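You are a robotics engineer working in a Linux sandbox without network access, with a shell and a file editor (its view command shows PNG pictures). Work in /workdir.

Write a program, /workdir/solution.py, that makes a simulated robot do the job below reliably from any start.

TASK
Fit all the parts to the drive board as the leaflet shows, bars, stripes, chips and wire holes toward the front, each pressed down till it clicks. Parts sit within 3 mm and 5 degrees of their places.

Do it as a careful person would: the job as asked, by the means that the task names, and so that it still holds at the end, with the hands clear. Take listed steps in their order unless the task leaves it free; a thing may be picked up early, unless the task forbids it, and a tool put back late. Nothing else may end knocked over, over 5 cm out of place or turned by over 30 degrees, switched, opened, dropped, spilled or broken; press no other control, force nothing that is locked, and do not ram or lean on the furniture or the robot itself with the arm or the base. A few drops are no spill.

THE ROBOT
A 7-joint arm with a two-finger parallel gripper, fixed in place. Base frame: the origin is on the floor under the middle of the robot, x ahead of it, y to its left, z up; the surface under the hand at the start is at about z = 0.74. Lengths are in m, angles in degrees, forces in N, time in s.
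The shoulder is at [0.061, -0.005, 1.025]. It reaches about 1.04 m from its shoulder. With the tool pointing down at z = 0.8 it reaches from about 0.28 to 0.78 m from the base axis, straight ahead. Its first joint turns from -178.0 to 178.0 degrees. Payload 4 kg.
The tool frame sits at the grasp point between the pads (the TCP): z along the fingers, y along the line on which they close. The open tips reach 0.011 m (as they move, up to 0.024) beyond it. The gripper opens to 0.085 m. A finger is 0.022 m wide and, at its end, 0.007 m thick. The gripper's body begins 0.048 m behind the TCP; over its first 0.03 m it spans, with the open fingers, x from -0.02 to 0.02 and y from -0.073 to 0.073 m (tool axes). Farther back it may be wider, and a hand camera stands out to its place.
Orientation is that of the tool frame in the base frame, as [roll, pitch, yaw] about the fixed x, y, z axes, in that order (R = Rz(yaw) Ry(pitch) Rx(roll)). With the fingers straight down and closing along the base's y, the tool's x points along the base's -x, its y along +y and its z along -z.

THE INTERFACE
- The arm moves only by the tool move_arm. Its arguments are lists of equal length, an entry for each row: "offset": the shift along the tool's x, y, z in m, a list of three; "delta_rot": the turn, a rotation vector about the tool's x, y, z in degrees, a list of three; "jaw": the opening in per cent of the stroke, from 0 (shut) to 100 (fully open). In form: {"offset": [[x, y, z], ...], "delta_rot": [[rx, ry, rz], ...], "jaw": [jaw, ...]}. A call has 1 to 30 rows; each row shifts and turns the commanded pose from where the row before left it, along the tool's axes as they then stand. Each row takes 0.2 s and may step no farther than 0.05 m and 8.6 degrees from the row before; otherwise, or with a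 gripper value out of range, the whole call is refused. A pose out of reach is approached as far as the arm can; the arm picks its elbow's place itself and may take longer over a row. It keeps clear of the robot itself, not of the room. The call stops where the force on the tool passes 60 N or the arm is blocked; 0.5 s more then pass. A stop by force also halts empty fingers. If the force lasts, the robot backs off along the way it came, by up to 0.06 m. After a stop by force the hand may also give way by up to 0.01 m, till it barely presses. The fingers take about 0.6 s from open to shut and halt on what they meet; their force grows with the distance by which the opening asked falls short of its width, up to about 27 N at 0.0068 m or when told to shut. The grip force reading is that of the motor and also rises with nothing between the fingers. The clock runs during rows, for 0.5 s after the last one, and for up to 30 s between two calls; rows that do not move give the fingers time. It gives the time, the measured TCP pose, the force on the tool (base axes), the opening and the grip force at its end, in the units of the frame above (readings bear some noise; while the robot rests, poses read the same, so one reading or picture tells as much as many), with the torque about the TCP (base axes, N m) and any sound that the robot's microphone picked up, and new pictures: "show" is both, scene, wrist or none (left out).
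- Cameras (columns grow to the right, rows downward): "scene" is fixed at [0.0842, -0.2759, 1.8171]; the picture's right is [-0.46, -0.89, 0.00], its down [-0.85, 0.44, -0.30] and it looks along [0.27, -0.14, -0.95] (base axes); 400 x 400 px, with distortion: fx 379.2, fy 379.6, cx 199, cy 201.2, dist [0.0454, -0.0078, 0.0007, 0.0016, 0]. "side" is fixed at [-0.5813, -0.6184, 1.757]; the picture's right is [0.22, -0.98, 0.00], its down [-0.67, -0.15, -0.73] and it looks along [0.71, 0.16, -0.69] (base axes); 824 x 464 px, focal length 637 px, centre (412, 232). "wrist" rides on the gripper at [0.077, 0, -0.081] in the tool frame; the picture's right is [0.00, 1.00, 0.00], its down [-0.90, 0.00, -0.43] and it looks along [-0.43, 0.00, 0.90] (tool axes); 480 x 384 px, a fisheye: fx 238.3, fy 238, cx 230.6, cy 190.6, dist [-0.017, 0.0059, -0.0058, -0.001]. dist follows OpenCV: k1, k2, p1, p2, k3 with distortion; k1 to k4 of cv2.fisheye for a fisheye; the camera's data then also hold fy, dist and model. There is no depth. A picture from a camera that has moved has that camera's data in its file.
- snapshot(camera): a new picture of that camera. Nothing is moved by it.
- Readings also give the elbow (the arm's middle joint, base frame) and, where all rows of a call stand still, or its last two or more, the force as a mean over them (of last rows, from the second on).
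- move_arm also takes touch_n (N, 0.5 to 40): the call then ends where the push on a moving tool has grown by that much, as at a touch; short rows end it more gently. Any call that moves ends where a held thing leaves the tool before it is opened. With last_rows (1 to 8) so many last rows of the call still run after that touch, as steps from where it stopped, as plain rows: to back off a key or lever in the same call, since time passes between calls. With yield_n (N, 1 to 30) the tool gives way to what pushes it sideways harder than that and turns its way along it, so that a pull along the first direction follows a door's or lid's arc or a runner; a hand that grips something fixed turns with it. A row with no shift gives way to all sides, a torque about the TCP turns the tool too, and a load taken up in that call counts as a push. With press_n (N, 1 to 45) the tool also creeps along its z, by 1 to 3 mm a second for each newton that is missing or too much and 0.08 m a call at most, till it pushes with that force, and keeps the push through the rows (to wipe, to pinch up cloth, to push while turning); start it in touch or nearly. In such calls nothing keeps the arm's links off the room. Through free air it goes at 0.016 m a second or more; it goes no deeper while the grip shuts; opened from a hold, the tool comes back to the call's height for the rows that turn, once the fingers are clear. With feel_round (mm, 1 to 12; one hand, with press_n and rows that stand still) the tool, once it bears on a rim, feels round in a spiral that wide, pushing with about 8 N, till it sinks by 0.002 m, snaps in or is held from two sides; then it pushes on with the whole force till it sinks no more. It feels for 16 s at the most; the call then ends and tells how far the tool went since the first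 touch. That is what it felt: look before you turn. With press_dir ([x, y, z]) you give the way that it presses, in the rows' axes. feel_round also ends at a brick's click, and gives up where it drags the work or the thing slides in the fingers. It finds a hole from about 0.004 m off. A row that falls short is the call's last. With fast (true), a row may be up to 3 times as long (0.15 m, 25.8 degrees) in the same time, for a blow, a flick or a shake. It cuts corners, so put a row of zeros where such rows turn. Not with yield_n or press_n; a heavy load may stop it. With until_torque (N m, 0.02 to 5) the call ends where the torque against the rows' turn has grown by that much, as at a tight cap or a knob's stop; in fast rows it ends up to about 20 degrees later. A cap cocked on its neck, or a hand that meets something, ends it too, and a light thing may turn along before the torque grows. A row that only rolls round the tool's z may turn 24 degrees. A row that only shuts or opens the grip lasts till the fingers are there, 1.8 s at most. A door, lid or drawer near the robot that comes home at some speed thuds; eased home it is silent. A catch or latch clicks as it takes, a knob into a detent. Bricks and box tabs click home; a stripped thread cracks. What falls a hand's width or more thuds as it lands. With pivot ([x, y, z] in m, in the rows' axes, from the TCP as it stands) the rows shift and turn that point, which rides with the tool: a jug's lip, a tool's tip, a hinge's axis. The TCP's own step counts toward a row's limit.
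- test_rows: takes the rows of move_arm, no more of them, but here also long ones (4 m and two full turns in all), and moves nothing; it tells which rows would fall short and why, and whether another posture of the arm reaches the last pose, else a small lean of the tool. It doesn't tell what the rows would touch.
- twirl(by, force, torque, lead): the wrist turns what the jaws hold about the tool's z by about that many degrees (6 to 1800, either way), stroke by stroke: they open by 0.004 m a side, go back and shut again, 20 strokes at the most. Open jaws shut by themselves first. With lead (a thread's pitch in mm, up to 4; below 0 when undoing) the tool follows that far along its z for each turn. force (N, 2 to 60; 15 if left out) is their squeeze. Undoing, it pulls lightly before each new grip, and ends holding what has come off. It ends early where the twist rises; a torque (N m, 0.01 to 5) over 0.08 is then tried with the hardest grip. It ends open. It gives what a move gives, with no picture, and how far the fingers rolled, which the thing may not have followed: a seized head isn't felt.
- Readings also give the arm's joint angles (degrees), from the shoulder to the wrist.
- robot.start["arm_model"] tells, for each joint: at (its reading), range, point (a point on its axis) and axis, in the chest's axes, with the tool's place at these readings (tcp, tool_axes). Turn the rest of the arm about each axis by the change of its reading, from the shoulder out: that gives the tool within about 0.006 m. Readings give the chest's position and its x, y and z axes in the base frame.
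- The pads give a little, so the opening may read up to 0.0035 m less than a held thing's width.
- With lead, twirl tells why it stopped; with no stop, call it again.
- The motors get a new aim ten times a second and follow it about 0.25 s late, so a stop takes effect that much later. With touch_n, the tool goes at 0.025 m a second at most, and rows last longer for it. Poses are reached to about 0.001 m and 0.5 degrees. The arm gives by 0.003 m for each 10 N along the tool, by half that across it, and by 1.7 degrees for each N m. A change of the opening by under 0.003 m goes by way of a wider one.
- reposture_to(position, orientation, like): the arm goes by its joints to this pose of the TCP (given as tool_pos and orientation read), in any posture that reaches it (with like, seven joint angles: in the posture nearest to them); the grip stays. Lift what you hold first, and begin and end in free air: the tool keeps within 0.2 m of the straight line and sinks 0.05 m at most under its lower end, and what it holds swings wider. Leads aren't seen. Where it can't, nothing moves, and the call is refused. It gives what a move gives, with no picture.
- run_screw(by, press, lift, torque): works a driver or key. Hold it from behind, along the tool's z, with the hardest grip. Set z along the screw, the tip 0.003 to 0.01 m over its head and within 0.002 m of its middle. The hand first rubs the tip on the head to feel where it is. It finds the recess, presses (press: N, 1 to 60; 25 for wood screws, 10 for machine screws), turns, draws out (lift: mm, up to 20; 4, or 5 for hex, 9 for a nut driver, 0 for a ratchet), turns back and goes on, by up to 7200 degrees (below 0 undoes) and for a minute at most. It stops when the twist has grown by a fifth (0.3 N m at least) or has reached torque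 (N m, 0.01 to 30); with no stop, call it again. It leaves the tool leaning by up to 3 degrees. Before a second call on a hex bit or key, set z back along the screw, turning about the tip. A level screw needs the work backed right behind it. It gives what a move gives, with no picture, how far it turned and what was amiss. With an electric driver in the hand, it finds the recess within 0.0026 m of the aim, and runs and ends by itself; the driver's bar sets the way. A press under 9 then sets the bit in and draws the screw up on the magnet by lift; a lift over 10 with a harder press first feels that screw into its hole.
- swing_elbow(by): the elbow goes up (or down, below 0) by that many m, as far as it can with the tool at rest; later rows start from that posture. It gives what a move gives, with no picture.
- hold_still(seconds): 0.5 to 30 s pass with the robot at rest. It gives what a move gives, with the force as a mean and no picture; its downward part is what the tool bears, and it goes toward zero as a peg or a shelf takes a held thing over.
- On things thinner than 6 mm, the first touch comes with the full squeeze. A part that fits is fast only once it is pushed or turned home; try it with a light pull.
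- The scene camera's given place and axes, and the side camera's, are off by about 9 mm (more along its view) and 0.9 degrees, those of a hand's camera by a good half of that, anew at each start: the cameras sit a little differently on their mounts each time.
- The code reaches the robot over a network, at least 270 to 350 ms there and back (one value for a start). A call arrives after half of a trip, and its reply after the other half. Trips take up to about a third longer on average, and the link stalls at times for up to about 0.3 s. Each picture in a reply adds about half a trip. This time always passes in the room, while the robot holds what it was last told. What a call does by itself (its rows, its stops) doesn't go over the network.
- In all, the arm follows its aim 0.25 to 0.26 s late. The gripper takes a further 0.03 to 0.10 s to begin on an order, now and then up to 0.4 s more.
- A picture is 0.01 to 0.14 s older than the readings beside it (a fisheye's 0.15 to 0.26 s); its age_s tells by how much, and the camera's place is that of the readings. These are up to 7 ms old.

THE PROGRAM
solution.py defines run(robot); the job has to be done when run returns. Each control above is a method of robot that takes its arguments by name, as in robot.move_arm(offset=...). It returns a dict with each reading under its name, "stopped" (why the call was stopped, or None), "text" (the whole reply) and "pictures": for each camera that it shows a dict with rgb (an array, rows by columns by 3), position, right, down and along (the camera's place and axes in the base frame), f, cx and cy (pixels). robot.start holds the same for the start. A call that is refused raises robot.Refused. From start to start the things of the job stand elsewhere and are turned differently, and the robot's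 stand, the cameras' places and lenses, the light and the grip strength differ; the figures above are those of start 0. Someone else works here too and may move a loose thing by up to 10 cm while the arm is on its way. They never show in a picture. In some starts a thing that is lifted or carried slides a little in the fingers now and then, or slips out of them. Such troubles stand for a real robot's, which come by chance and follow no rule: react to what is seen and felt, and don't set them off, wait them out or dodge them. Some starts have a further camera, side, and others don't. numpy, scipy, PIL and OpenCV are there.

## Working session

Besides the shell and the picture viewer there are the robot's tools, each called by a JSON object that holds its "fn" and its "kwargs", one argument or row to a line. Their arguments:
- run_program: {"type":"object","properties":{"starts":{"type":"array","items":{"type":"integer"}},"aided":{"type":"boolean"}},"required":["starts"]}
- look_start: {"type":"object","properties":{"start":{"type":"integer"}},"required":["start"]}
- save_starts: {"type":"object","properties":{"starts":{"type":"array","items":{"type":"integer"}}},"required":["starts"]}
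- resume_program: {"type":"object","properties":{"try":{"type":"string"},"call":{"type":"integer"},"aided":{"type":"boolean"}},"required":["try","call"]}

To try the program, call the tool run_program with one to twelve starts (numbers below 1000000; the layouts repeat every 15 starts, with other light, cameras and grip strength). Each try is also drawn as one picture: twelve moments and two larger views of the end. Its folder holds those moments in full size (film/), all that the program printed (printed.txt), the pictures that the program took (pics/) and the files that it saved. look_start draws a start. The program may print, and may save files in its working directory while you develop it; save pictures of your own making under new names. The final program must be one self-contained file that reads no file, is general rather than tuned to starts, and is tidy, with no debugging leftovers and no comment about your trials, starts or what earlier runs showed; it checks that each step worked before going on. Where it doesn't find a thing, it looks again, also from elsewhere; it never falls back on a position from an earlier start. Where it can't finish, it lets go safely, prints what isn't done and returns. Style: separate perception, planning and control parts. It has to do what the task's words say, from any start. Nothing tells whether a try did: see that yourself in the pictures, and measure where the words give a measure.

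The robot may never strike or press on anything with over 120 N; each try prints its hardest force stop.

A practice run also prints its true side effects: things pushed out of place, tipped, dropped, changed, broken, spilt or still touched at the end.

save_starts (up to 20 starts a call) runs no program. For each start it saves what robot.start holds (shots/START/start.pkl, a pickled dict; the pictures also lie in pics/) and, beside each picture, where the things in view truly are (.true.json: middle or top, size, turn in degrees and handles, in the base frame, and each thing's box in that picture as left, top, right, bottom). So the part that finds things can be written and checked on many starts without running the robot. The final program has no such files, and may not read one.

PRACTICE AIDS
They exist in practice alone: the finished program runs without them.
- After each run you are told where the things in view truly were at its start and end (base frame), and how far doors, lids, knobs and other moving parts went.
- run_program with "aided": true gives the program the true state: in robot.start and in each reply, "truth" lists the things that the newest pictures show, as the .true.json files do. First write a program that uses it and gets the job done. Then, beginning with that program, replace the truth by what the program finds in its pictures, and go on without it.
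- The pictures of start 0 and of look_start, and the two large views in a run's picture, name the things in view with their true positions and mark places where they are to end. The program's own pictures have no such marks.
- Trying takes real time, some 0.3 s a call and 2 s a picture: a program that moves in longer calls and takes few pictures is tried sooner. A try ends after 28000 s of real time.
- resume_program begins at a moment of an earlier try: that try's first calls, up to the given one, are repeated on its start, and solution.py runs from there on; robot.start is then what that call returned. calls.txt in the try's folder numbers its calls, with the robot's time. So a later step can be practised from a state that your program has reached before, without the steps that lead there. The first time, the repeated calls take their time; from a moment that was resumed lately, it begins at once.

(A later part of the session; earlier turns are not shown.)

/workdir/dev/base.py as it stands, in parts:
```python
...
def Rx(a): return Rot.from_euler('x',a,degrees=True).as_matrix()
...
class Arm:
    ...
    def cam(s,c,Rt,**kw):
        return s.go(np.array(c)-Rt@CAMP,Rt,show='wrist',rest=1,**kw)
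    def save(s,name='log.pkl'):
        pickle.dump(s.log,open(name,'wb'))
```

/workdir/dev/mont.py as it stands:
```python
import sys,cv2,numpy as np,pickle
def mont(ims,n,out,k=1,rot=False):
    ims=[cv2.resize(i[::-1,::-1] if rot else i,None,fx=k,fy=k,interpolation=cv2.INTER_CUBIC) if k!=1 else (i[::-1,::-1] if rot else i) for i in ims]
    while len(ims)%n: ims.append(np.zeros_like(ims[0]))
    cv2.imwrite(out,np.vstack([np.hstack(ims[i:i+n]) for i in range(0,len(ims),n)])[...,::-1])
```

View /workdir/v/a.png

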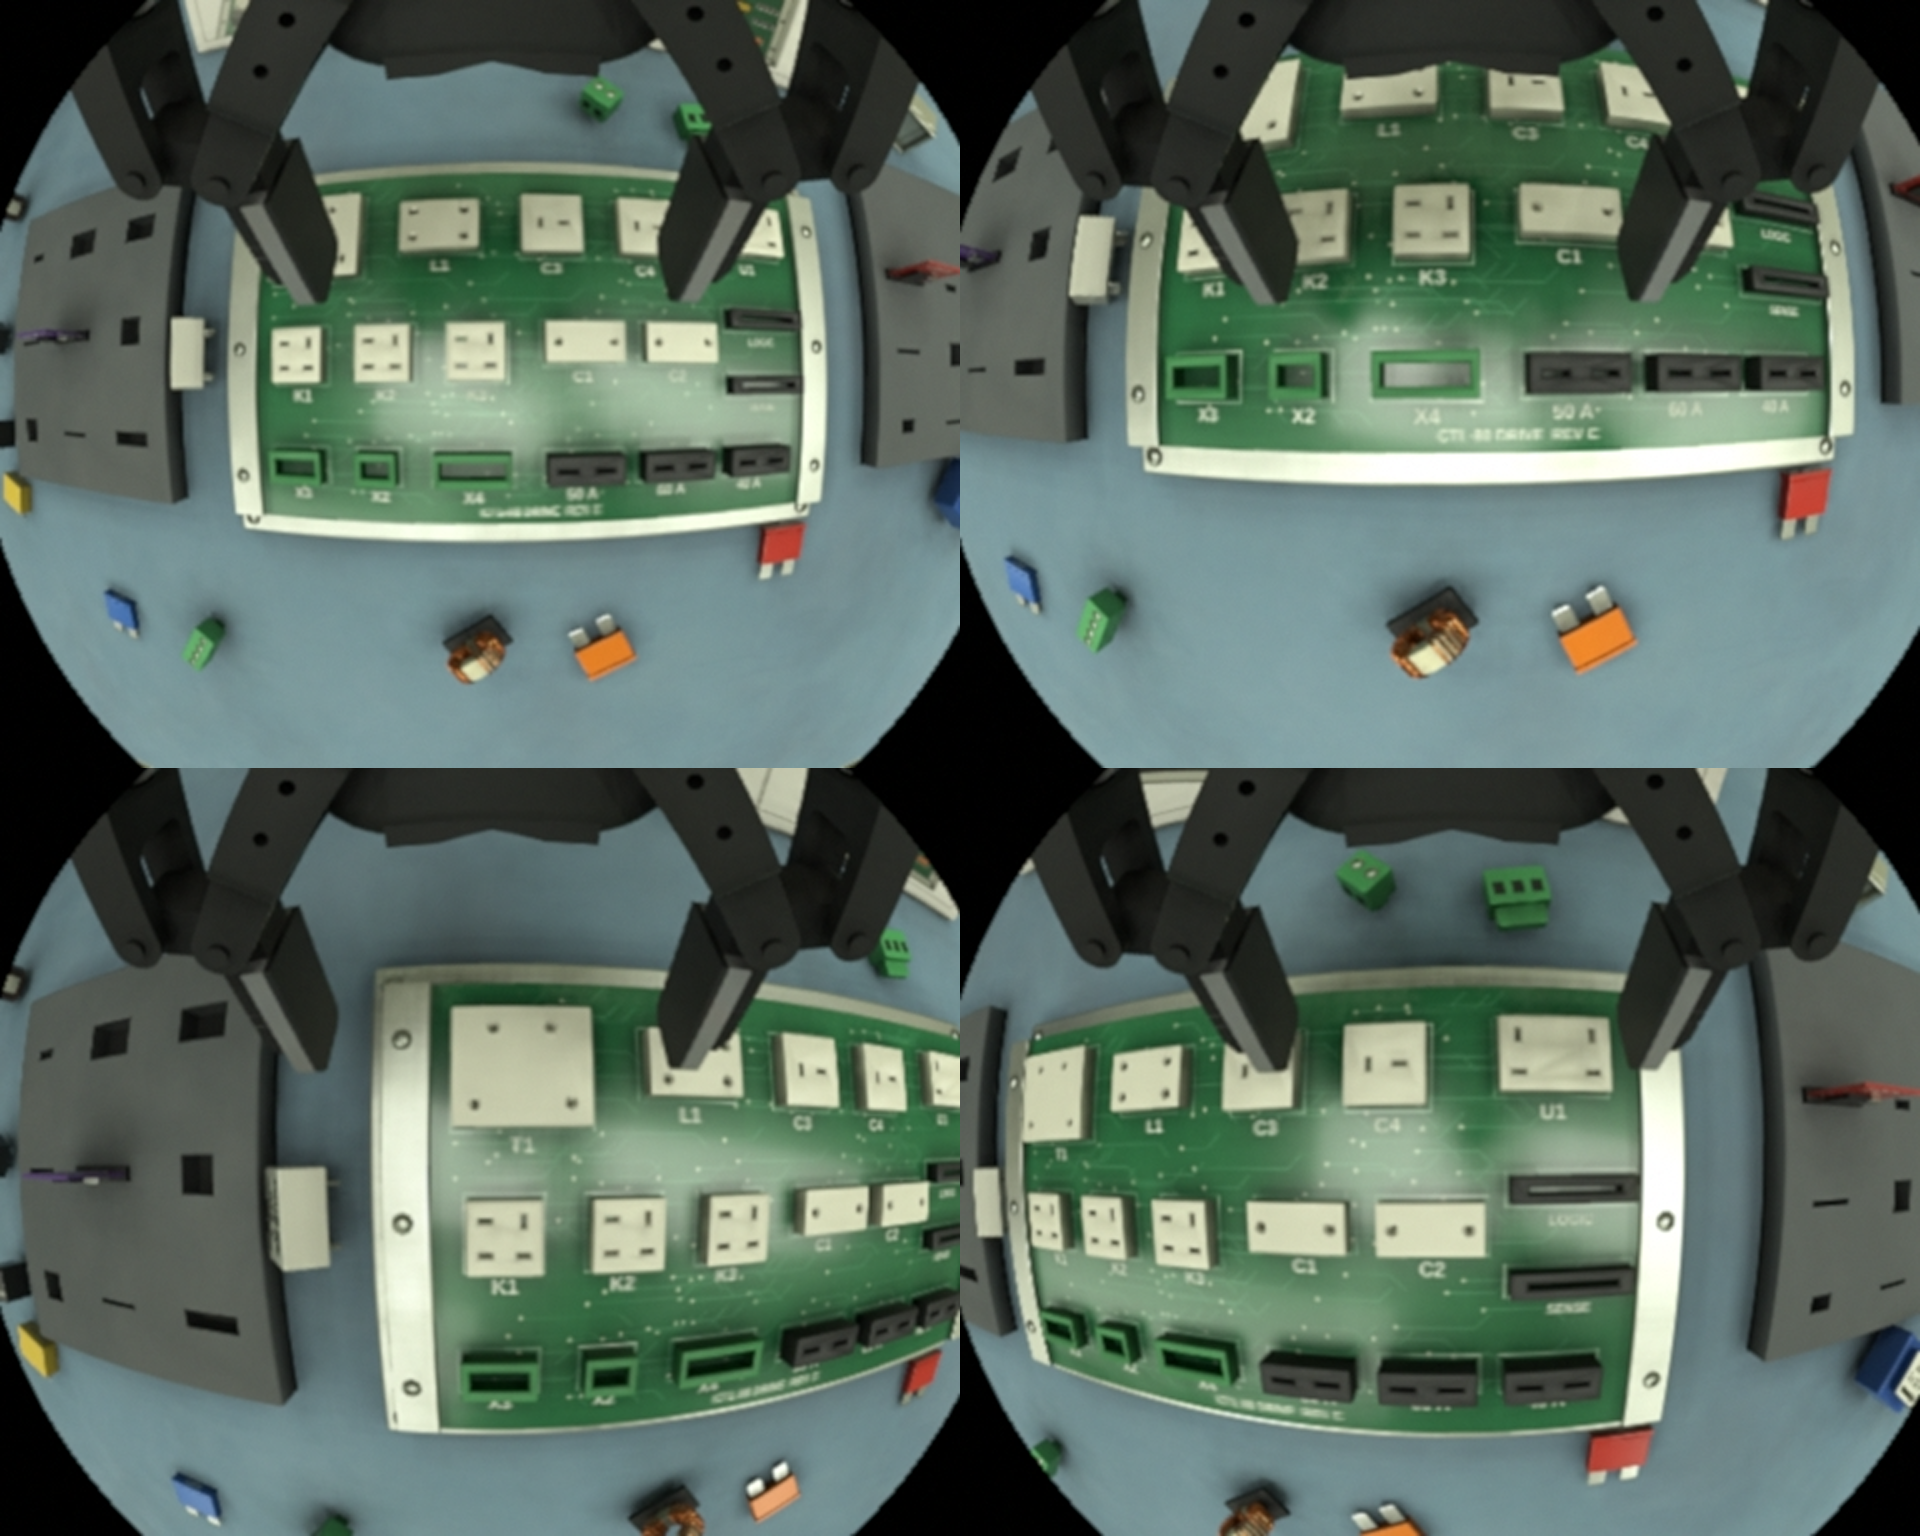

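View /workdir/v/b.png

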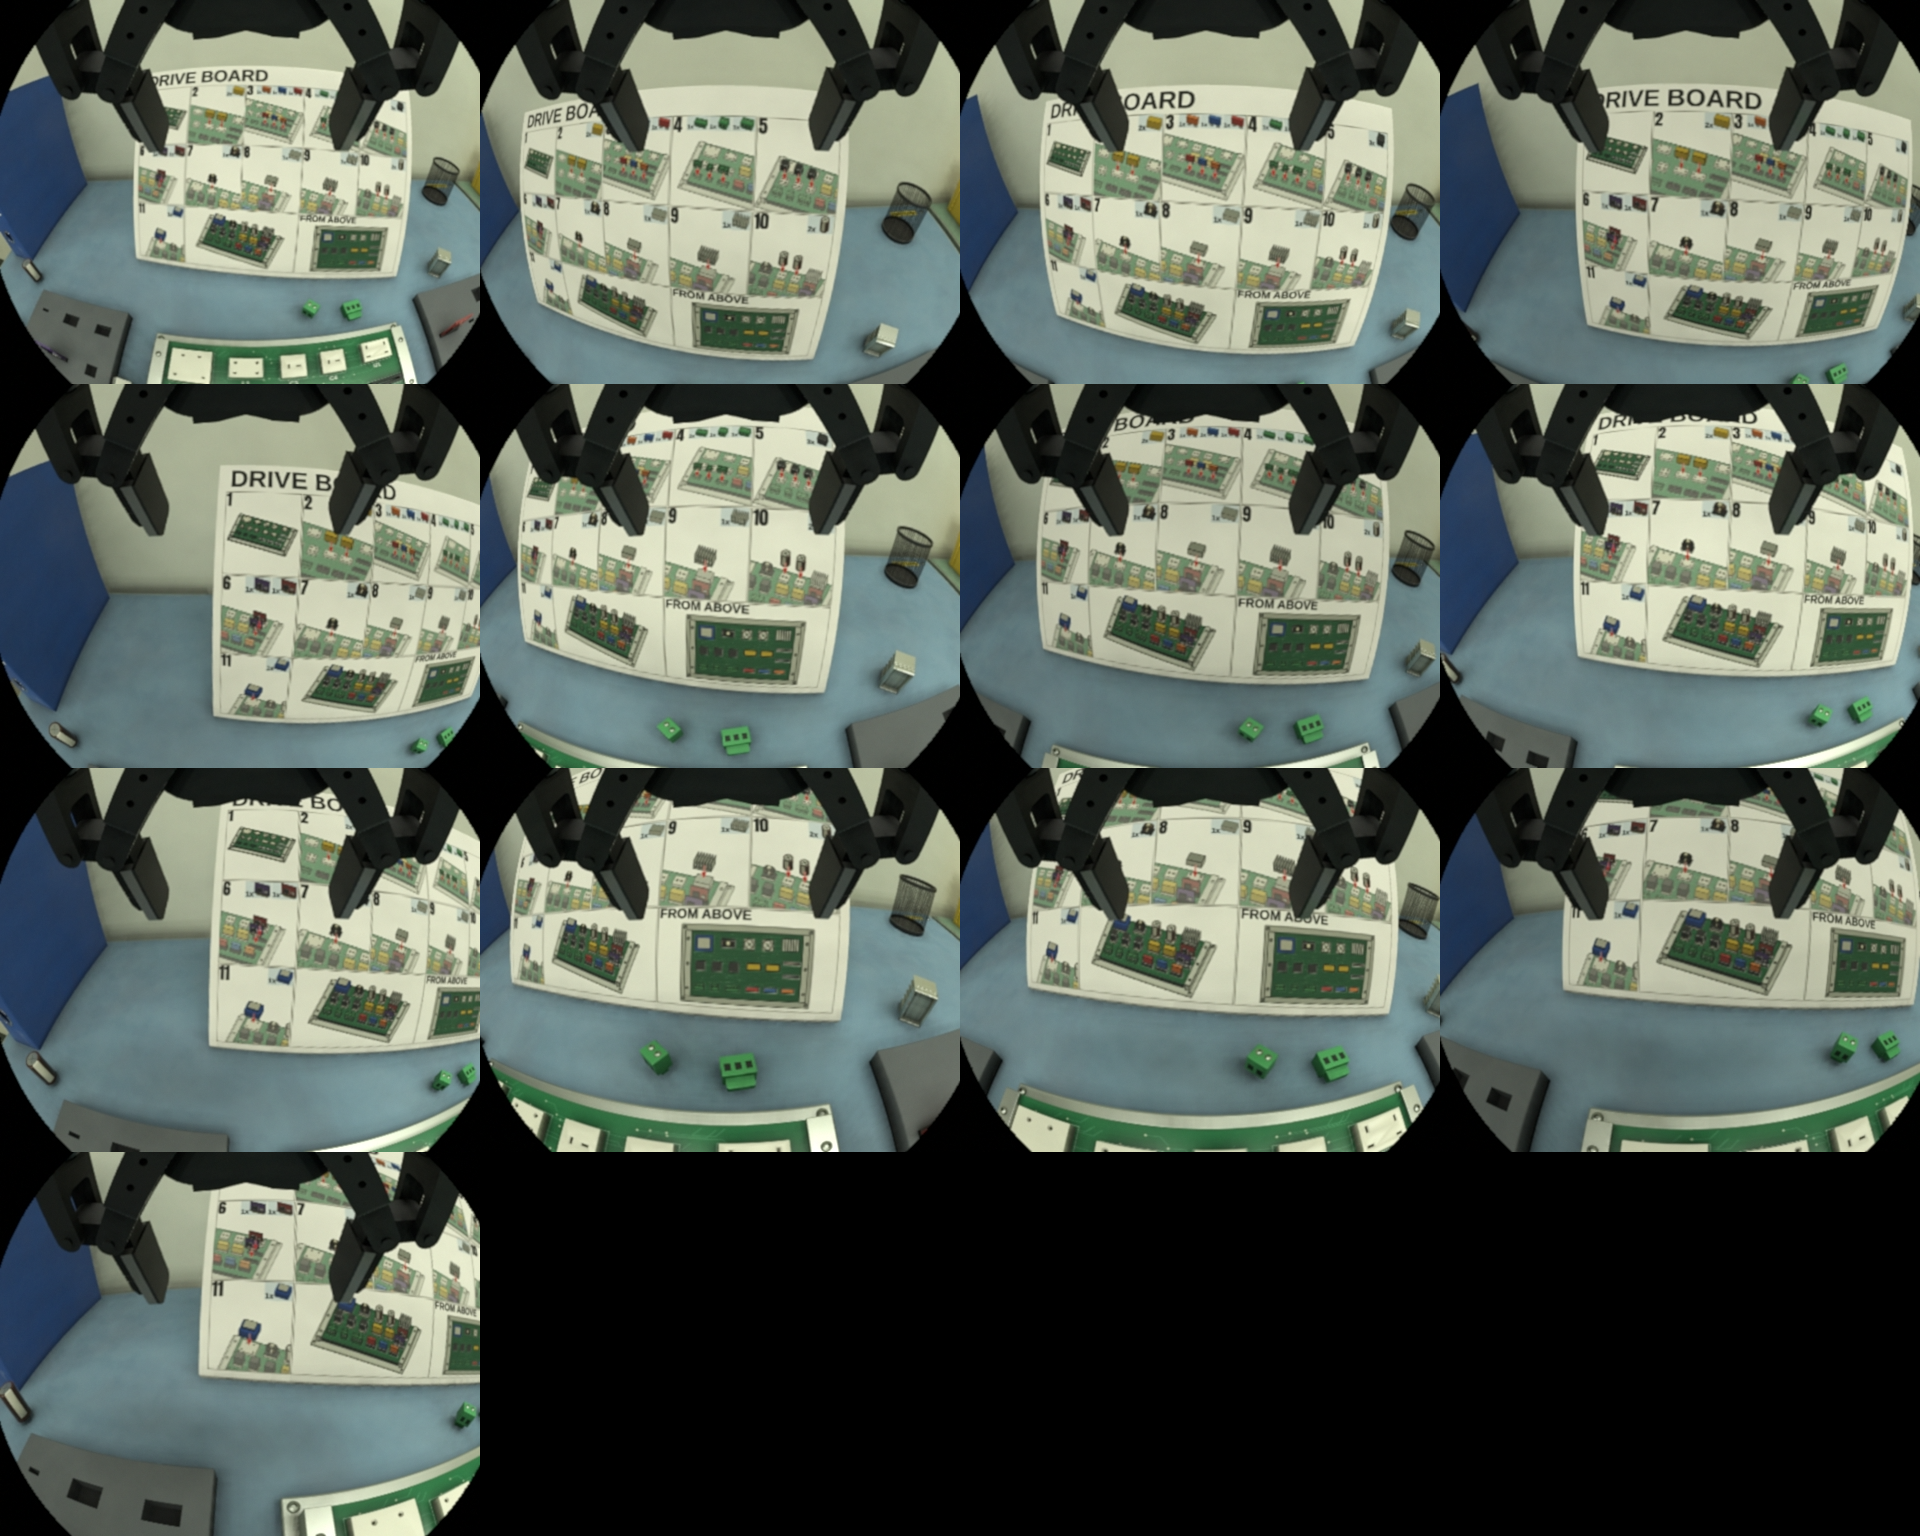

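```bash
cd /workdir; cat > dev/camu.py <<'EOF'
import numpy as np,cv2
def Rc(c): return np.stack([c['right'],c['down'],c['along']],1)
def ray(c,u,v):
    K=np.array([[c['f'],0,c['cx']],[0,c.get('fy',c['f']),c['cy']],[0,0,1]])
    p=np.array([[[u,v]]],float)
    if c.get('model')=='fisheye': x,y=cv2.fisheye.undistortPoints(p,K,np.array(c['dist'])).ravel()
    else: x,y=cv2.undistortPoints(p,K,np.array(c.get('dist',np.zeros(5)))).ravel()
    r=Rc(c)@np.array([x,y,1]); return r/np.linalg.norm(r)
def tri(obs):
    A=np.zeros((3,3));b=np.zeros(3)
    for c,u,v in obs:
        r=ray(c,u,v);M=np.eye(3)-np.outer(r,r);A+=M;b+=M@c['position']
    return np.linalg.solve(A,b)
def proj(c,P):
    q=(P-c['position'])@Rc(c)
    r=np.hypot(q[...,0],q[...,1])+1e-12; th=np.arctan2(r,q[...,2]);k=c['dist']
    t=th*(1+k[0]*th**2+k[1]*th**4+k[2]*th**6+k[3]*th**8)
    return np.stack([c['f']*q[...,0]/r*t+c['cx'],c['fy']*q[...,1]/r*t+c['cy']],-1)
EOF
python3 -c "
import sys; sys.path.insert(0,'dev')
from mont import *; from camu import *
L=pickle.load(open('runs/003_start12/log.pkl','rb'))
C=[l['pictures']['wrist'] for l in L][9:]
def o(i,x,y): return (C[i],479-(x-480*(i%4)),383-(y-384*(i//4)))
print(tri([o(4,214,715),o(8,209,1046),o(12,199,1376),o(7,1578,657),o(0,136,260)]))
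print(tri([o(1,814,359),o(5,826,692),o(9,841,1020),o(0,397,277)]))
print(tri([o(4,220,465),o(3,1577,86),o(2,1046,101),o(1,524,113)]))
"
```

```text
[0.77862598 0.31644088 0.73857685]
[ 0.72805321 -0.10361661  0.74692229]
[0.92353726 0.30266543 1.00606126]
```

```bash
cd /workdir; cat > dev/ex1.py <<'EOF'
def run(robot):
    a=Arm(robot)
    o=np.array([0.7786,0.3164,0.7386]); ex=np.array([0.728,-0.1036,0.7386])-o; ex/=np.linalg.norm(ex)
    ey=np.array([0.9235,0.3027,1.006])-o; ey-=ex*(ey@ex); ey/=np.linalg.norm(ey); n=np.cross(ex,ey)
    print(n)
    Rcam=np.stack([-ex,ey,-n],1)
    Rl=Rcam@Rx(-8)@CAMR.T
    Rl=Rot.from_matrix(Rl).as_matrix()
    print(Rl)
    a.cam((0.55,0.13,1.03),Rl)
    for v,us in [(0.235,[0.06,0.13,0.21,0.29,0.36]),(0.15,[0.36,0.29,0.21,0.13,0.05]),(0.065,[0.05,0.18,0.34])]:
      for u in us:
        a.cam(o+ex*u+ey*v+n*0.135,Rl)
    a.save()
EOF
cat dev/base.py dev/ex1.py > solution.py
```

```text
(no output)
```

{"fn": "run_program", "kwargs": {
  "starts": [12]
}}

```text
start 12: the program ran to its end; ended at 26 s after 14 calls; force stops 0; side effects: none; picture: runs/004_start12/film.png
truly, at the start (base frame, m): film capacitor middle [0.54, -0.359, 0.747], turned -3.0 degrees; film capacitor middle [0.454, 0.498, 0.747], turned 72.0 degrees; red fuse middle [0.443, -0.051, 0.744], turned 90.0 degrees; blue fuse middle [0.379, 0.376, 0.744], turned 82.0 degrees; orange fuse middle [0.397, 0.055, 0.744], turned -63.0 degrees; three-way connector middle [0.683, -0.005, 0.747], turned -82.0 degrees; two-way connector middle [0.689, 0.054, 0.752], turned -131.0 degrees; four-way connector middle [0.385, 0.289, 0.752], turned 143.0 degrees; cube relay middle [0.505, 0.499, 0.756], turned 95.0 degrees; cube relay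 middle [0.657, -0.348, 0.751], turned 125.0 degrees; cube relay middle [0.582, 0.512, 0.756], turned -116.0 degrees; red card middle [0.605, -0.144, 0.774], turned -90.0 degrees; purple card middle [0.573, 0.38, 0.774], turned -90.0 degrees; ring inductor middle [0.406, 0.121, 0.759], turned 125.0 degrees; power module middle [0.558, 0.273, 0.753], turned 180.0 degrees; round capacitor middle [0.694, 0.516, 0.764], turned -22.0 degrees
truly, at the end (base frame, m): film capacitor middle [0.54, -0.359, 0.747], turned -3.0 degrees; film capacitor middle [0.454, 0.498, 0.747], turned 72.0 degrees; red fuse middle [0.443, -0.051, 0.744], turned 90.0 degrees; blue fuse middle [0.379, 0.376, 0.744], turned 82.0 degrees; orange fuse middle [0.397, 0.055, 0.744], turned -63.0 degrees; three-way connector middle [0.683, -0.005, 0.747], turned -82.0 degrees; two-way connector middle [0.689, 0.054, 0.752], turned -131.0 degrees; four-way connector middle [0.385, 0.289, 0.752], turned 143.0 degrees; cube relay middle [0.505, 0.499, 0.756], turned 95.0 degrees; cube relay middle [0.657, -0.348, 0.751], turned 125.0 degrees; cube relay middle [0.582, 0.512, 0.756], turned -116.0 degrees; red card middle [0.605, -0.144, 0.774], turned -90.0 degrees; purple card middle [0.573, 0.38, 0.774], turned -90.0 degrees; ring inductor middle [0.406, 0.121, 0.759], turned 125.0 degrees; power module middle [0.558, 0.273, 0.753], turned 180.0 degrees; round capacitor middle [0.694, 0.516, 0.764], turned -22.0 degrees
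[-0.87208079  0.10506497  0.47795025]
[[-7.14355568e-01  1.19611268e-01  6.89484784e-01]
 [ 8.60628375e-02  9.92820802e-01 -8.30665001e-02]
 [-6.94470525e-01  1.45716772e-16 -7.19521153e-01]]
go [0.6609 0.1166 1.0252] err [ 0.3 -0.8 -0.1] rot [ 0.25  0.08 -0.05] F [0.0, -0.1, 0.6] w 0.0852 None [-2.2, 24.0, -30.7, 101.2, 67.0, 34.7, 100.8]
go [0.8761 0.2442 1.0047] err [-0.9  0.8 -1.5] rot [ 0.25  0.08 -0.05] F [-0.7, -0.4, -0.5] w 0.0852 None [15.2, 58.9, -31.5, 39.6, 60.7, 55.7, 126.6]
go [0.8677 0.1747 1.0047] err [-0.8 -0.2  1.1] rot [ 0.15 -0.02 -0.05] F [-0.8, 0.5, 0.9] w 0.0852 None [6.8, 53.1, -31.6, 52.3, 60.4, 48.9, 125.3]
go [0.8581 0.0953 1.0047] err [-0.1  0.2 -0.5] rot [ 0.15 -0.02 -0.05] F [-0.7, -0.8, 0.6] w 0.0852 None [-3.1, 49.3, -33.8, 61.7, 61.1, 42.9, 126.6]
go [0.8485 0.0159 1.0047] err [-1.6  0.9 -0.6] rot [ 0.15 -0.02 -0.05] F [0.0, 0.3, -0.6] w 0.0852 None [-12.7, 46.8, -35.6, 67.7, 59.3, 37.7, 131.5]
go [ 0.8402 -0.0536  1.0047] err [-0.4  0.8 -1.2] rot [ 0.15  0.08 -0.05] F [0.1, 0.9, -1.0] w 0.0852 None [-21.3, 46.5, -38.3, 69.8, 57.0, 34.7, 138.5]
go [ 0.7998 -0.0488  0.9301] err [ 1.4  1.1 -0.4] rot [ 0.15 -0.02 -0.05] F [0.8, -0.2, -0.1] w 0.0852 None [-17.7, 44.5, -26.7, 85.0, 70.6, 20.6, 117.5]
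go [0.8082 0.0207 0.9301] err [ 1.2  0.7 -1.2] rot [ 0.15  0.08 -0.05] F [0.0, -0.5, -0.4] w 0.0852 None [-8.7, 45.2, -24.4, 82.7, 71.6, 24.7, 111.1]
go [0.8178 0.1002 0.9301] err [ 0.8  1.8 -1.6] rot [-0.05 -0.01 -0.05] F [0.2, -1.0, -0.1] w 0.0852 None [0.4, 47.5, -23.8, 77.6, 70.8, 30.7, 107.4]
go [0.8274 0.1796 0.9301] err [-0.3 -1.  -1.8] rot [ 0.05  0.08 -0.05] F [-0.1, 0.2, 0.2] w 0.0852 None [8.5, 51.1, -24.0, 69.7, 68.8, 37.4, 106.9]
go [0.8369 0.259  0.9301] err [-1.1  0.4 -1.3] rot [-0.05 -0.01 -0.05] F [0.0, 0.2, 0.2] w 0.0852 None [16.8, 56.5, -24.5, 57.9, 66.2, 45.0, 108.9]
go [0.7966 0.2639 0.8554] err [-0.4 -0.1  0.1] rot [-0.02 -0.12 -0.12] F [0.4, 0.0, 0.1] w 0.0852 None [20.8, 56.5, -16.4, 71.0, 75.2, 36.5, 90.0]
go [0.781  0.1348 0.8554] err [-2.3 -0.1  1.2] rot [-0.05 -0.01 -0.05] F [-0.2, -0.6, -0.2] w 0.0852 None [11.0, 48.8, -11.0, 87.8, 88.3, 23.3, 79.1]
go [ 0.7619 -0.024   0.8554] err [ 1.3 -0.1  0.3] rot [-0.05 -0.01 -0.05] F [0.5, 1.3, 1.1] w 0.0852 None [-8.3, 45.5, -13.2, 96.7, 116.7, 13.6, 63.5]
```

```bash
cd /workdir; python3 -c "
import sys; sys.path.insert(0,'dev')
from mont import *
L=pickle.load(open('runs/004_start12/log.pkl','rb'))
I=[l['pictures']['wrist']['rgb'][40:250,100:360] for l in L][1:]
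I=[np.clip(i*1.3,0,255).astype(np.uint8) for i in I]
mont(I[1:5]+I[5:10],3,'v/a.png',2.5,True)
mont([i[40:190,30:230] for i in I[11:13]],2,'v/b.png',5,True)
"
```

```text
(no output)
```

View /workdir/v/a.png

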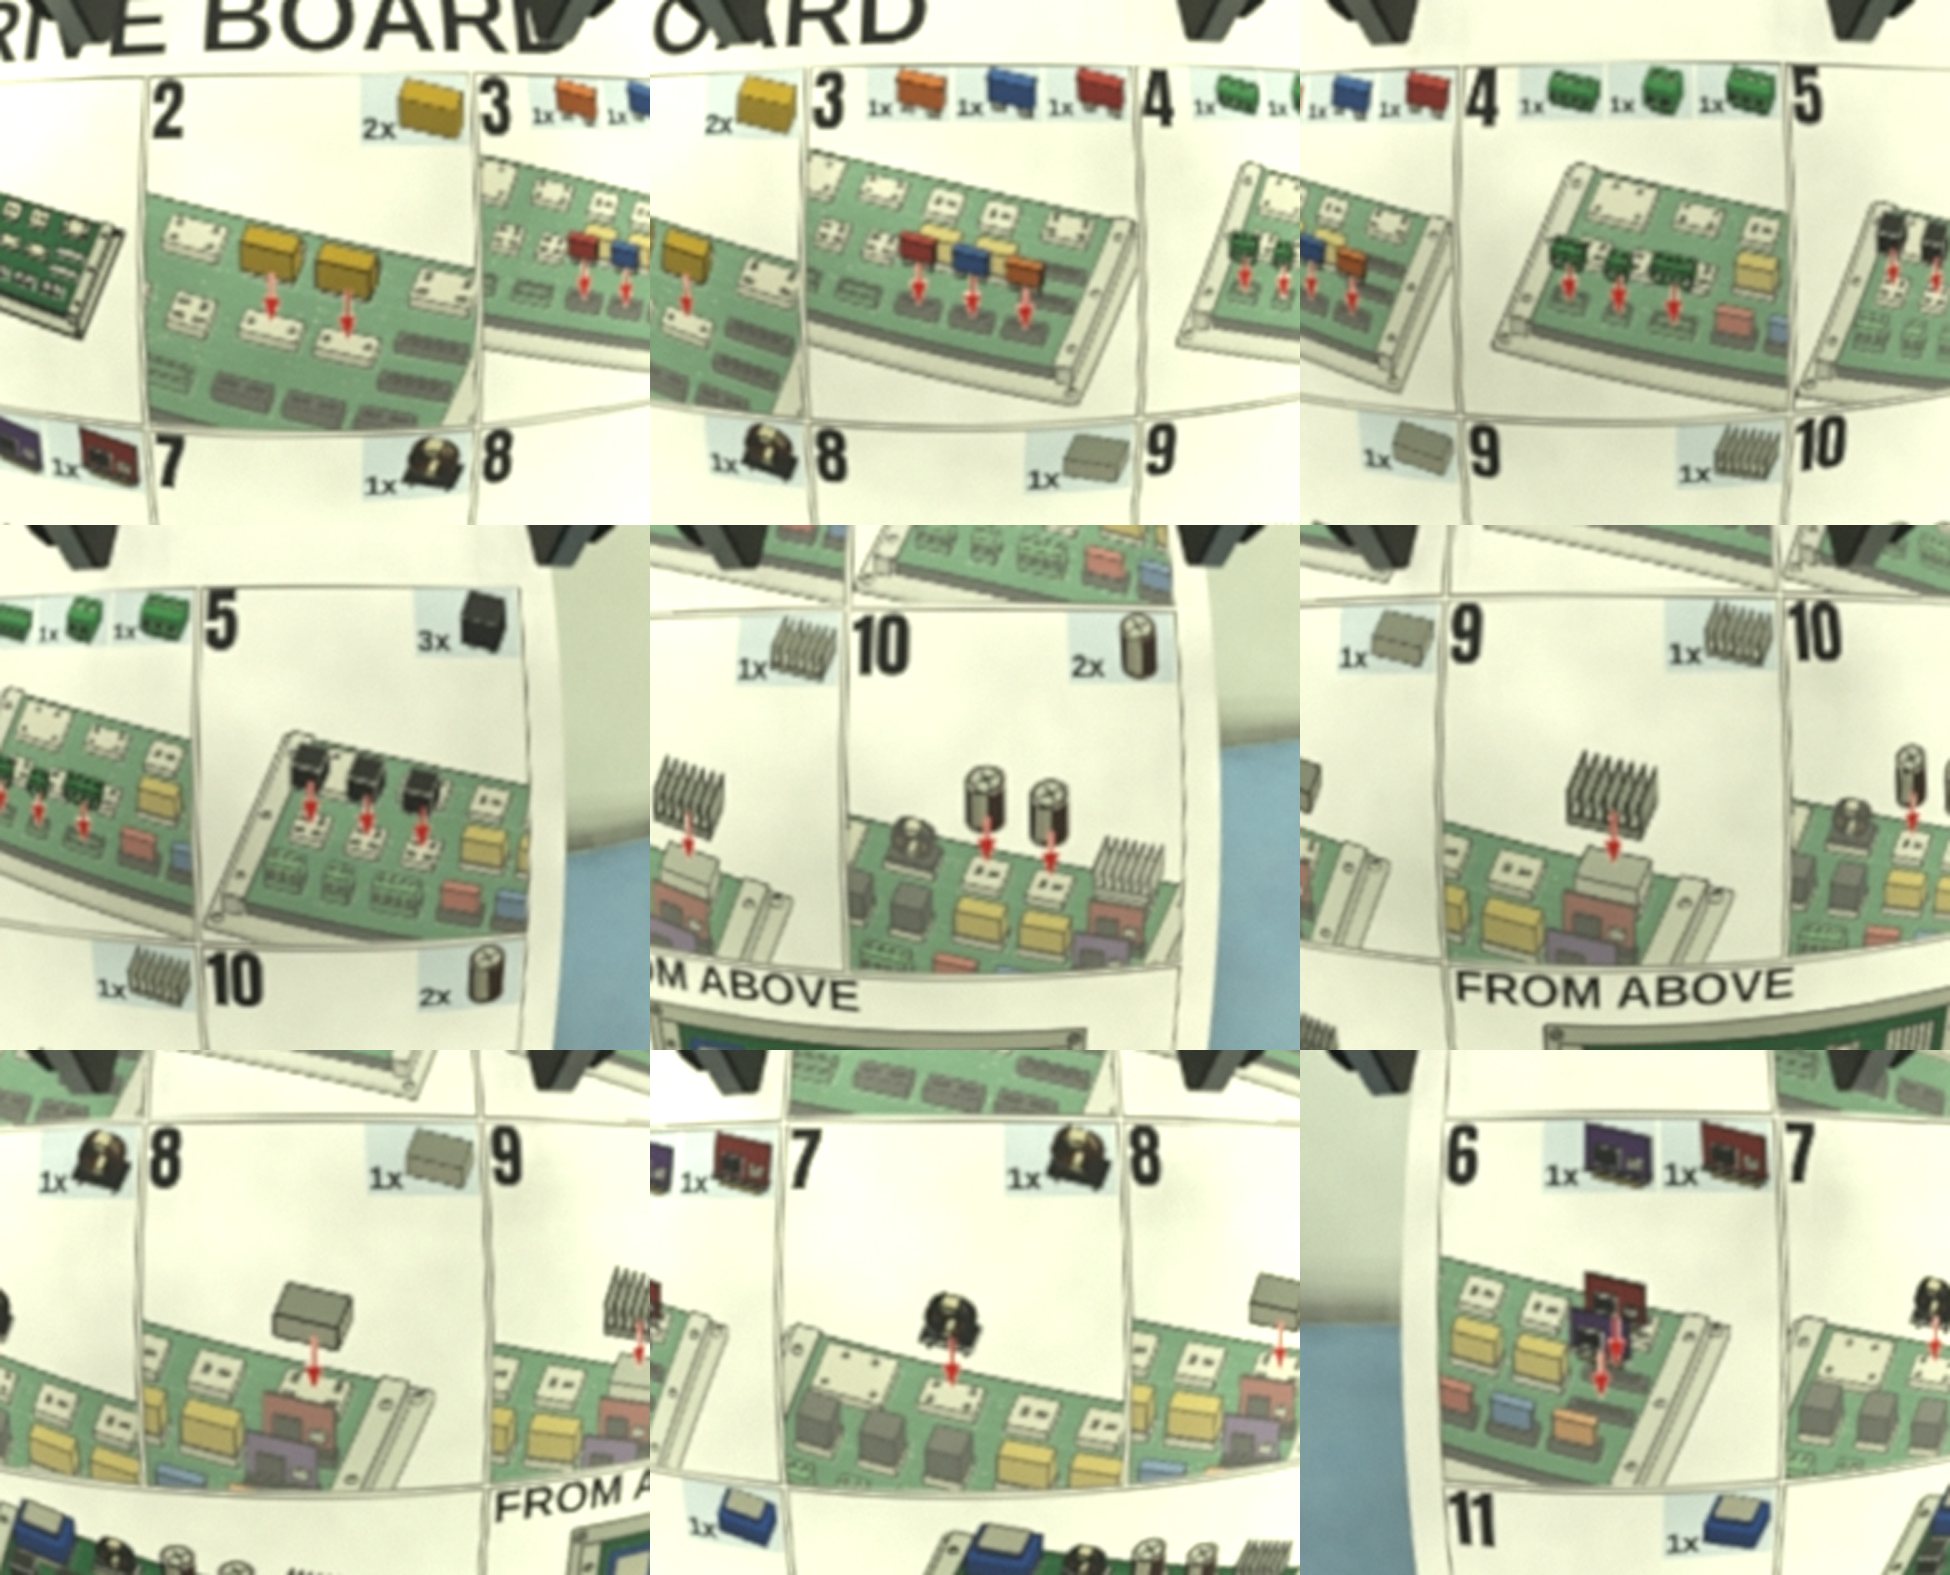

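View /workdir/v/b.png

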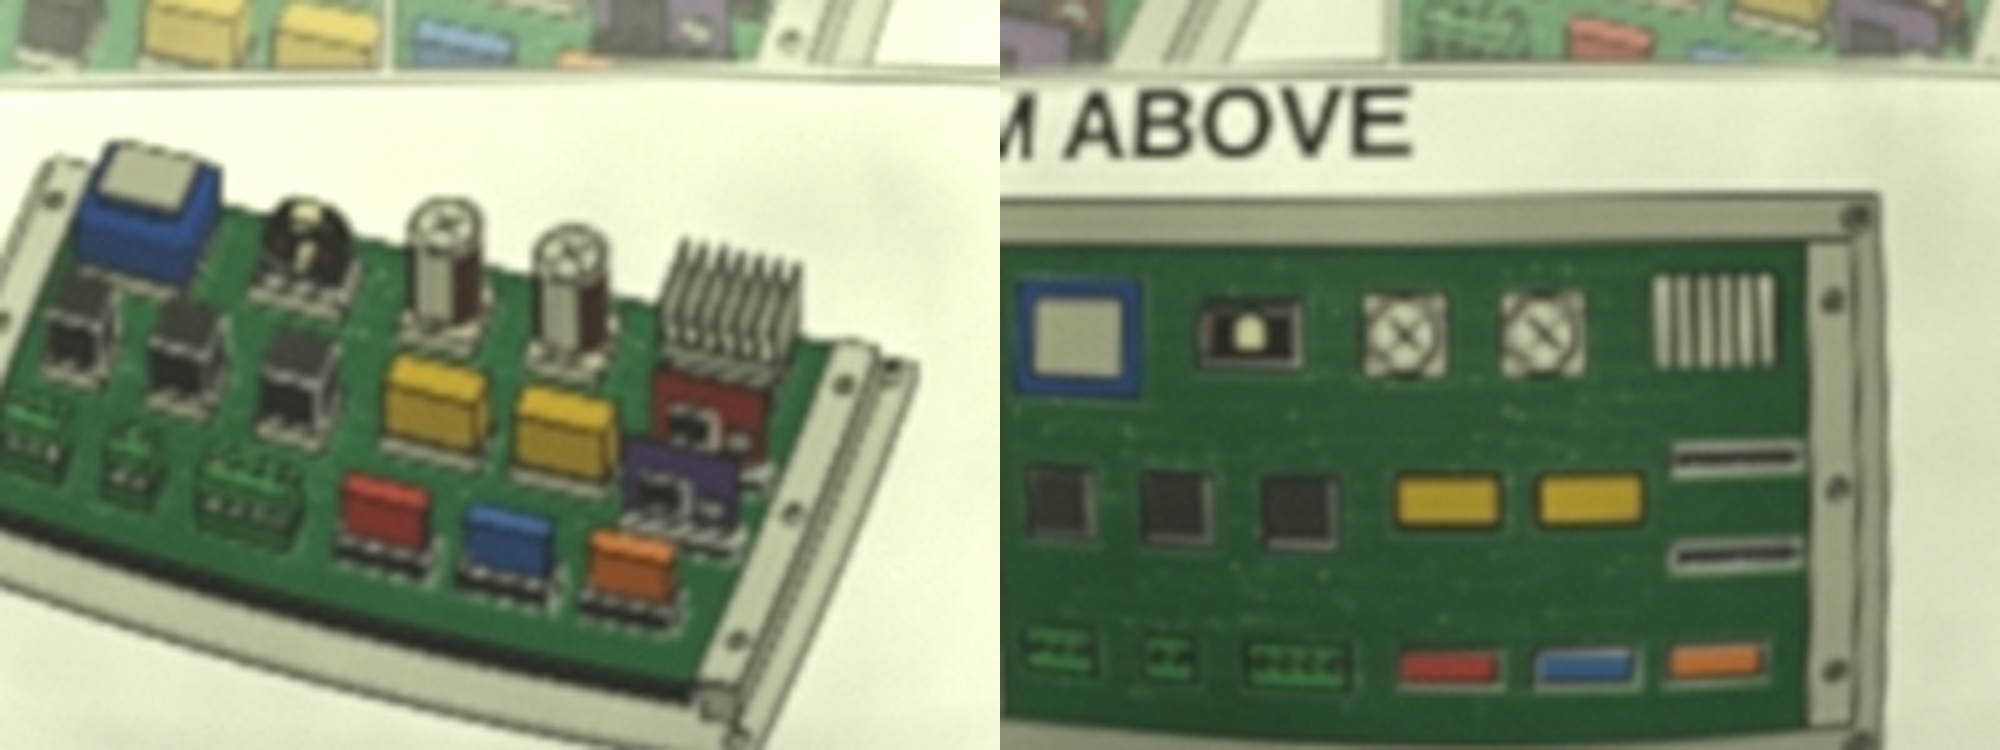

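```bash
cd /workdir; python3 -c "
import cv2,numpy as np
ims=[cv2.imread(f'shots/{s}/pics/000_side.png') for s in range(15)]
print([i.shape for i in ims])
ims=[cv2.resize(i,(824,464)) for i in ims]
cv2.imwrite('v/a.png',np.vstack([np.hstack(ims[i*2:i*2+2]) for i in range(4)]))
ims.append(ims[0]*0)
cv2.imwrite('v/b.png',np.vstack([np.hstack(ims[i*2:i*2+2]) for i in range(4,8)]))
"
```

```text
[(464, 824, 3), (464, 824, 3), (464, 824, 3), (464, 824, 3), (464, 824, 3), (464, 824, 3), (464, 824, 3), (464, 824, 3), (464, 824, 3), (464, 824, 3), (464, 824, 3), (464, 824, 3), (464, 824, 3), (464, 824, 3), (464, 824, 3)]
```

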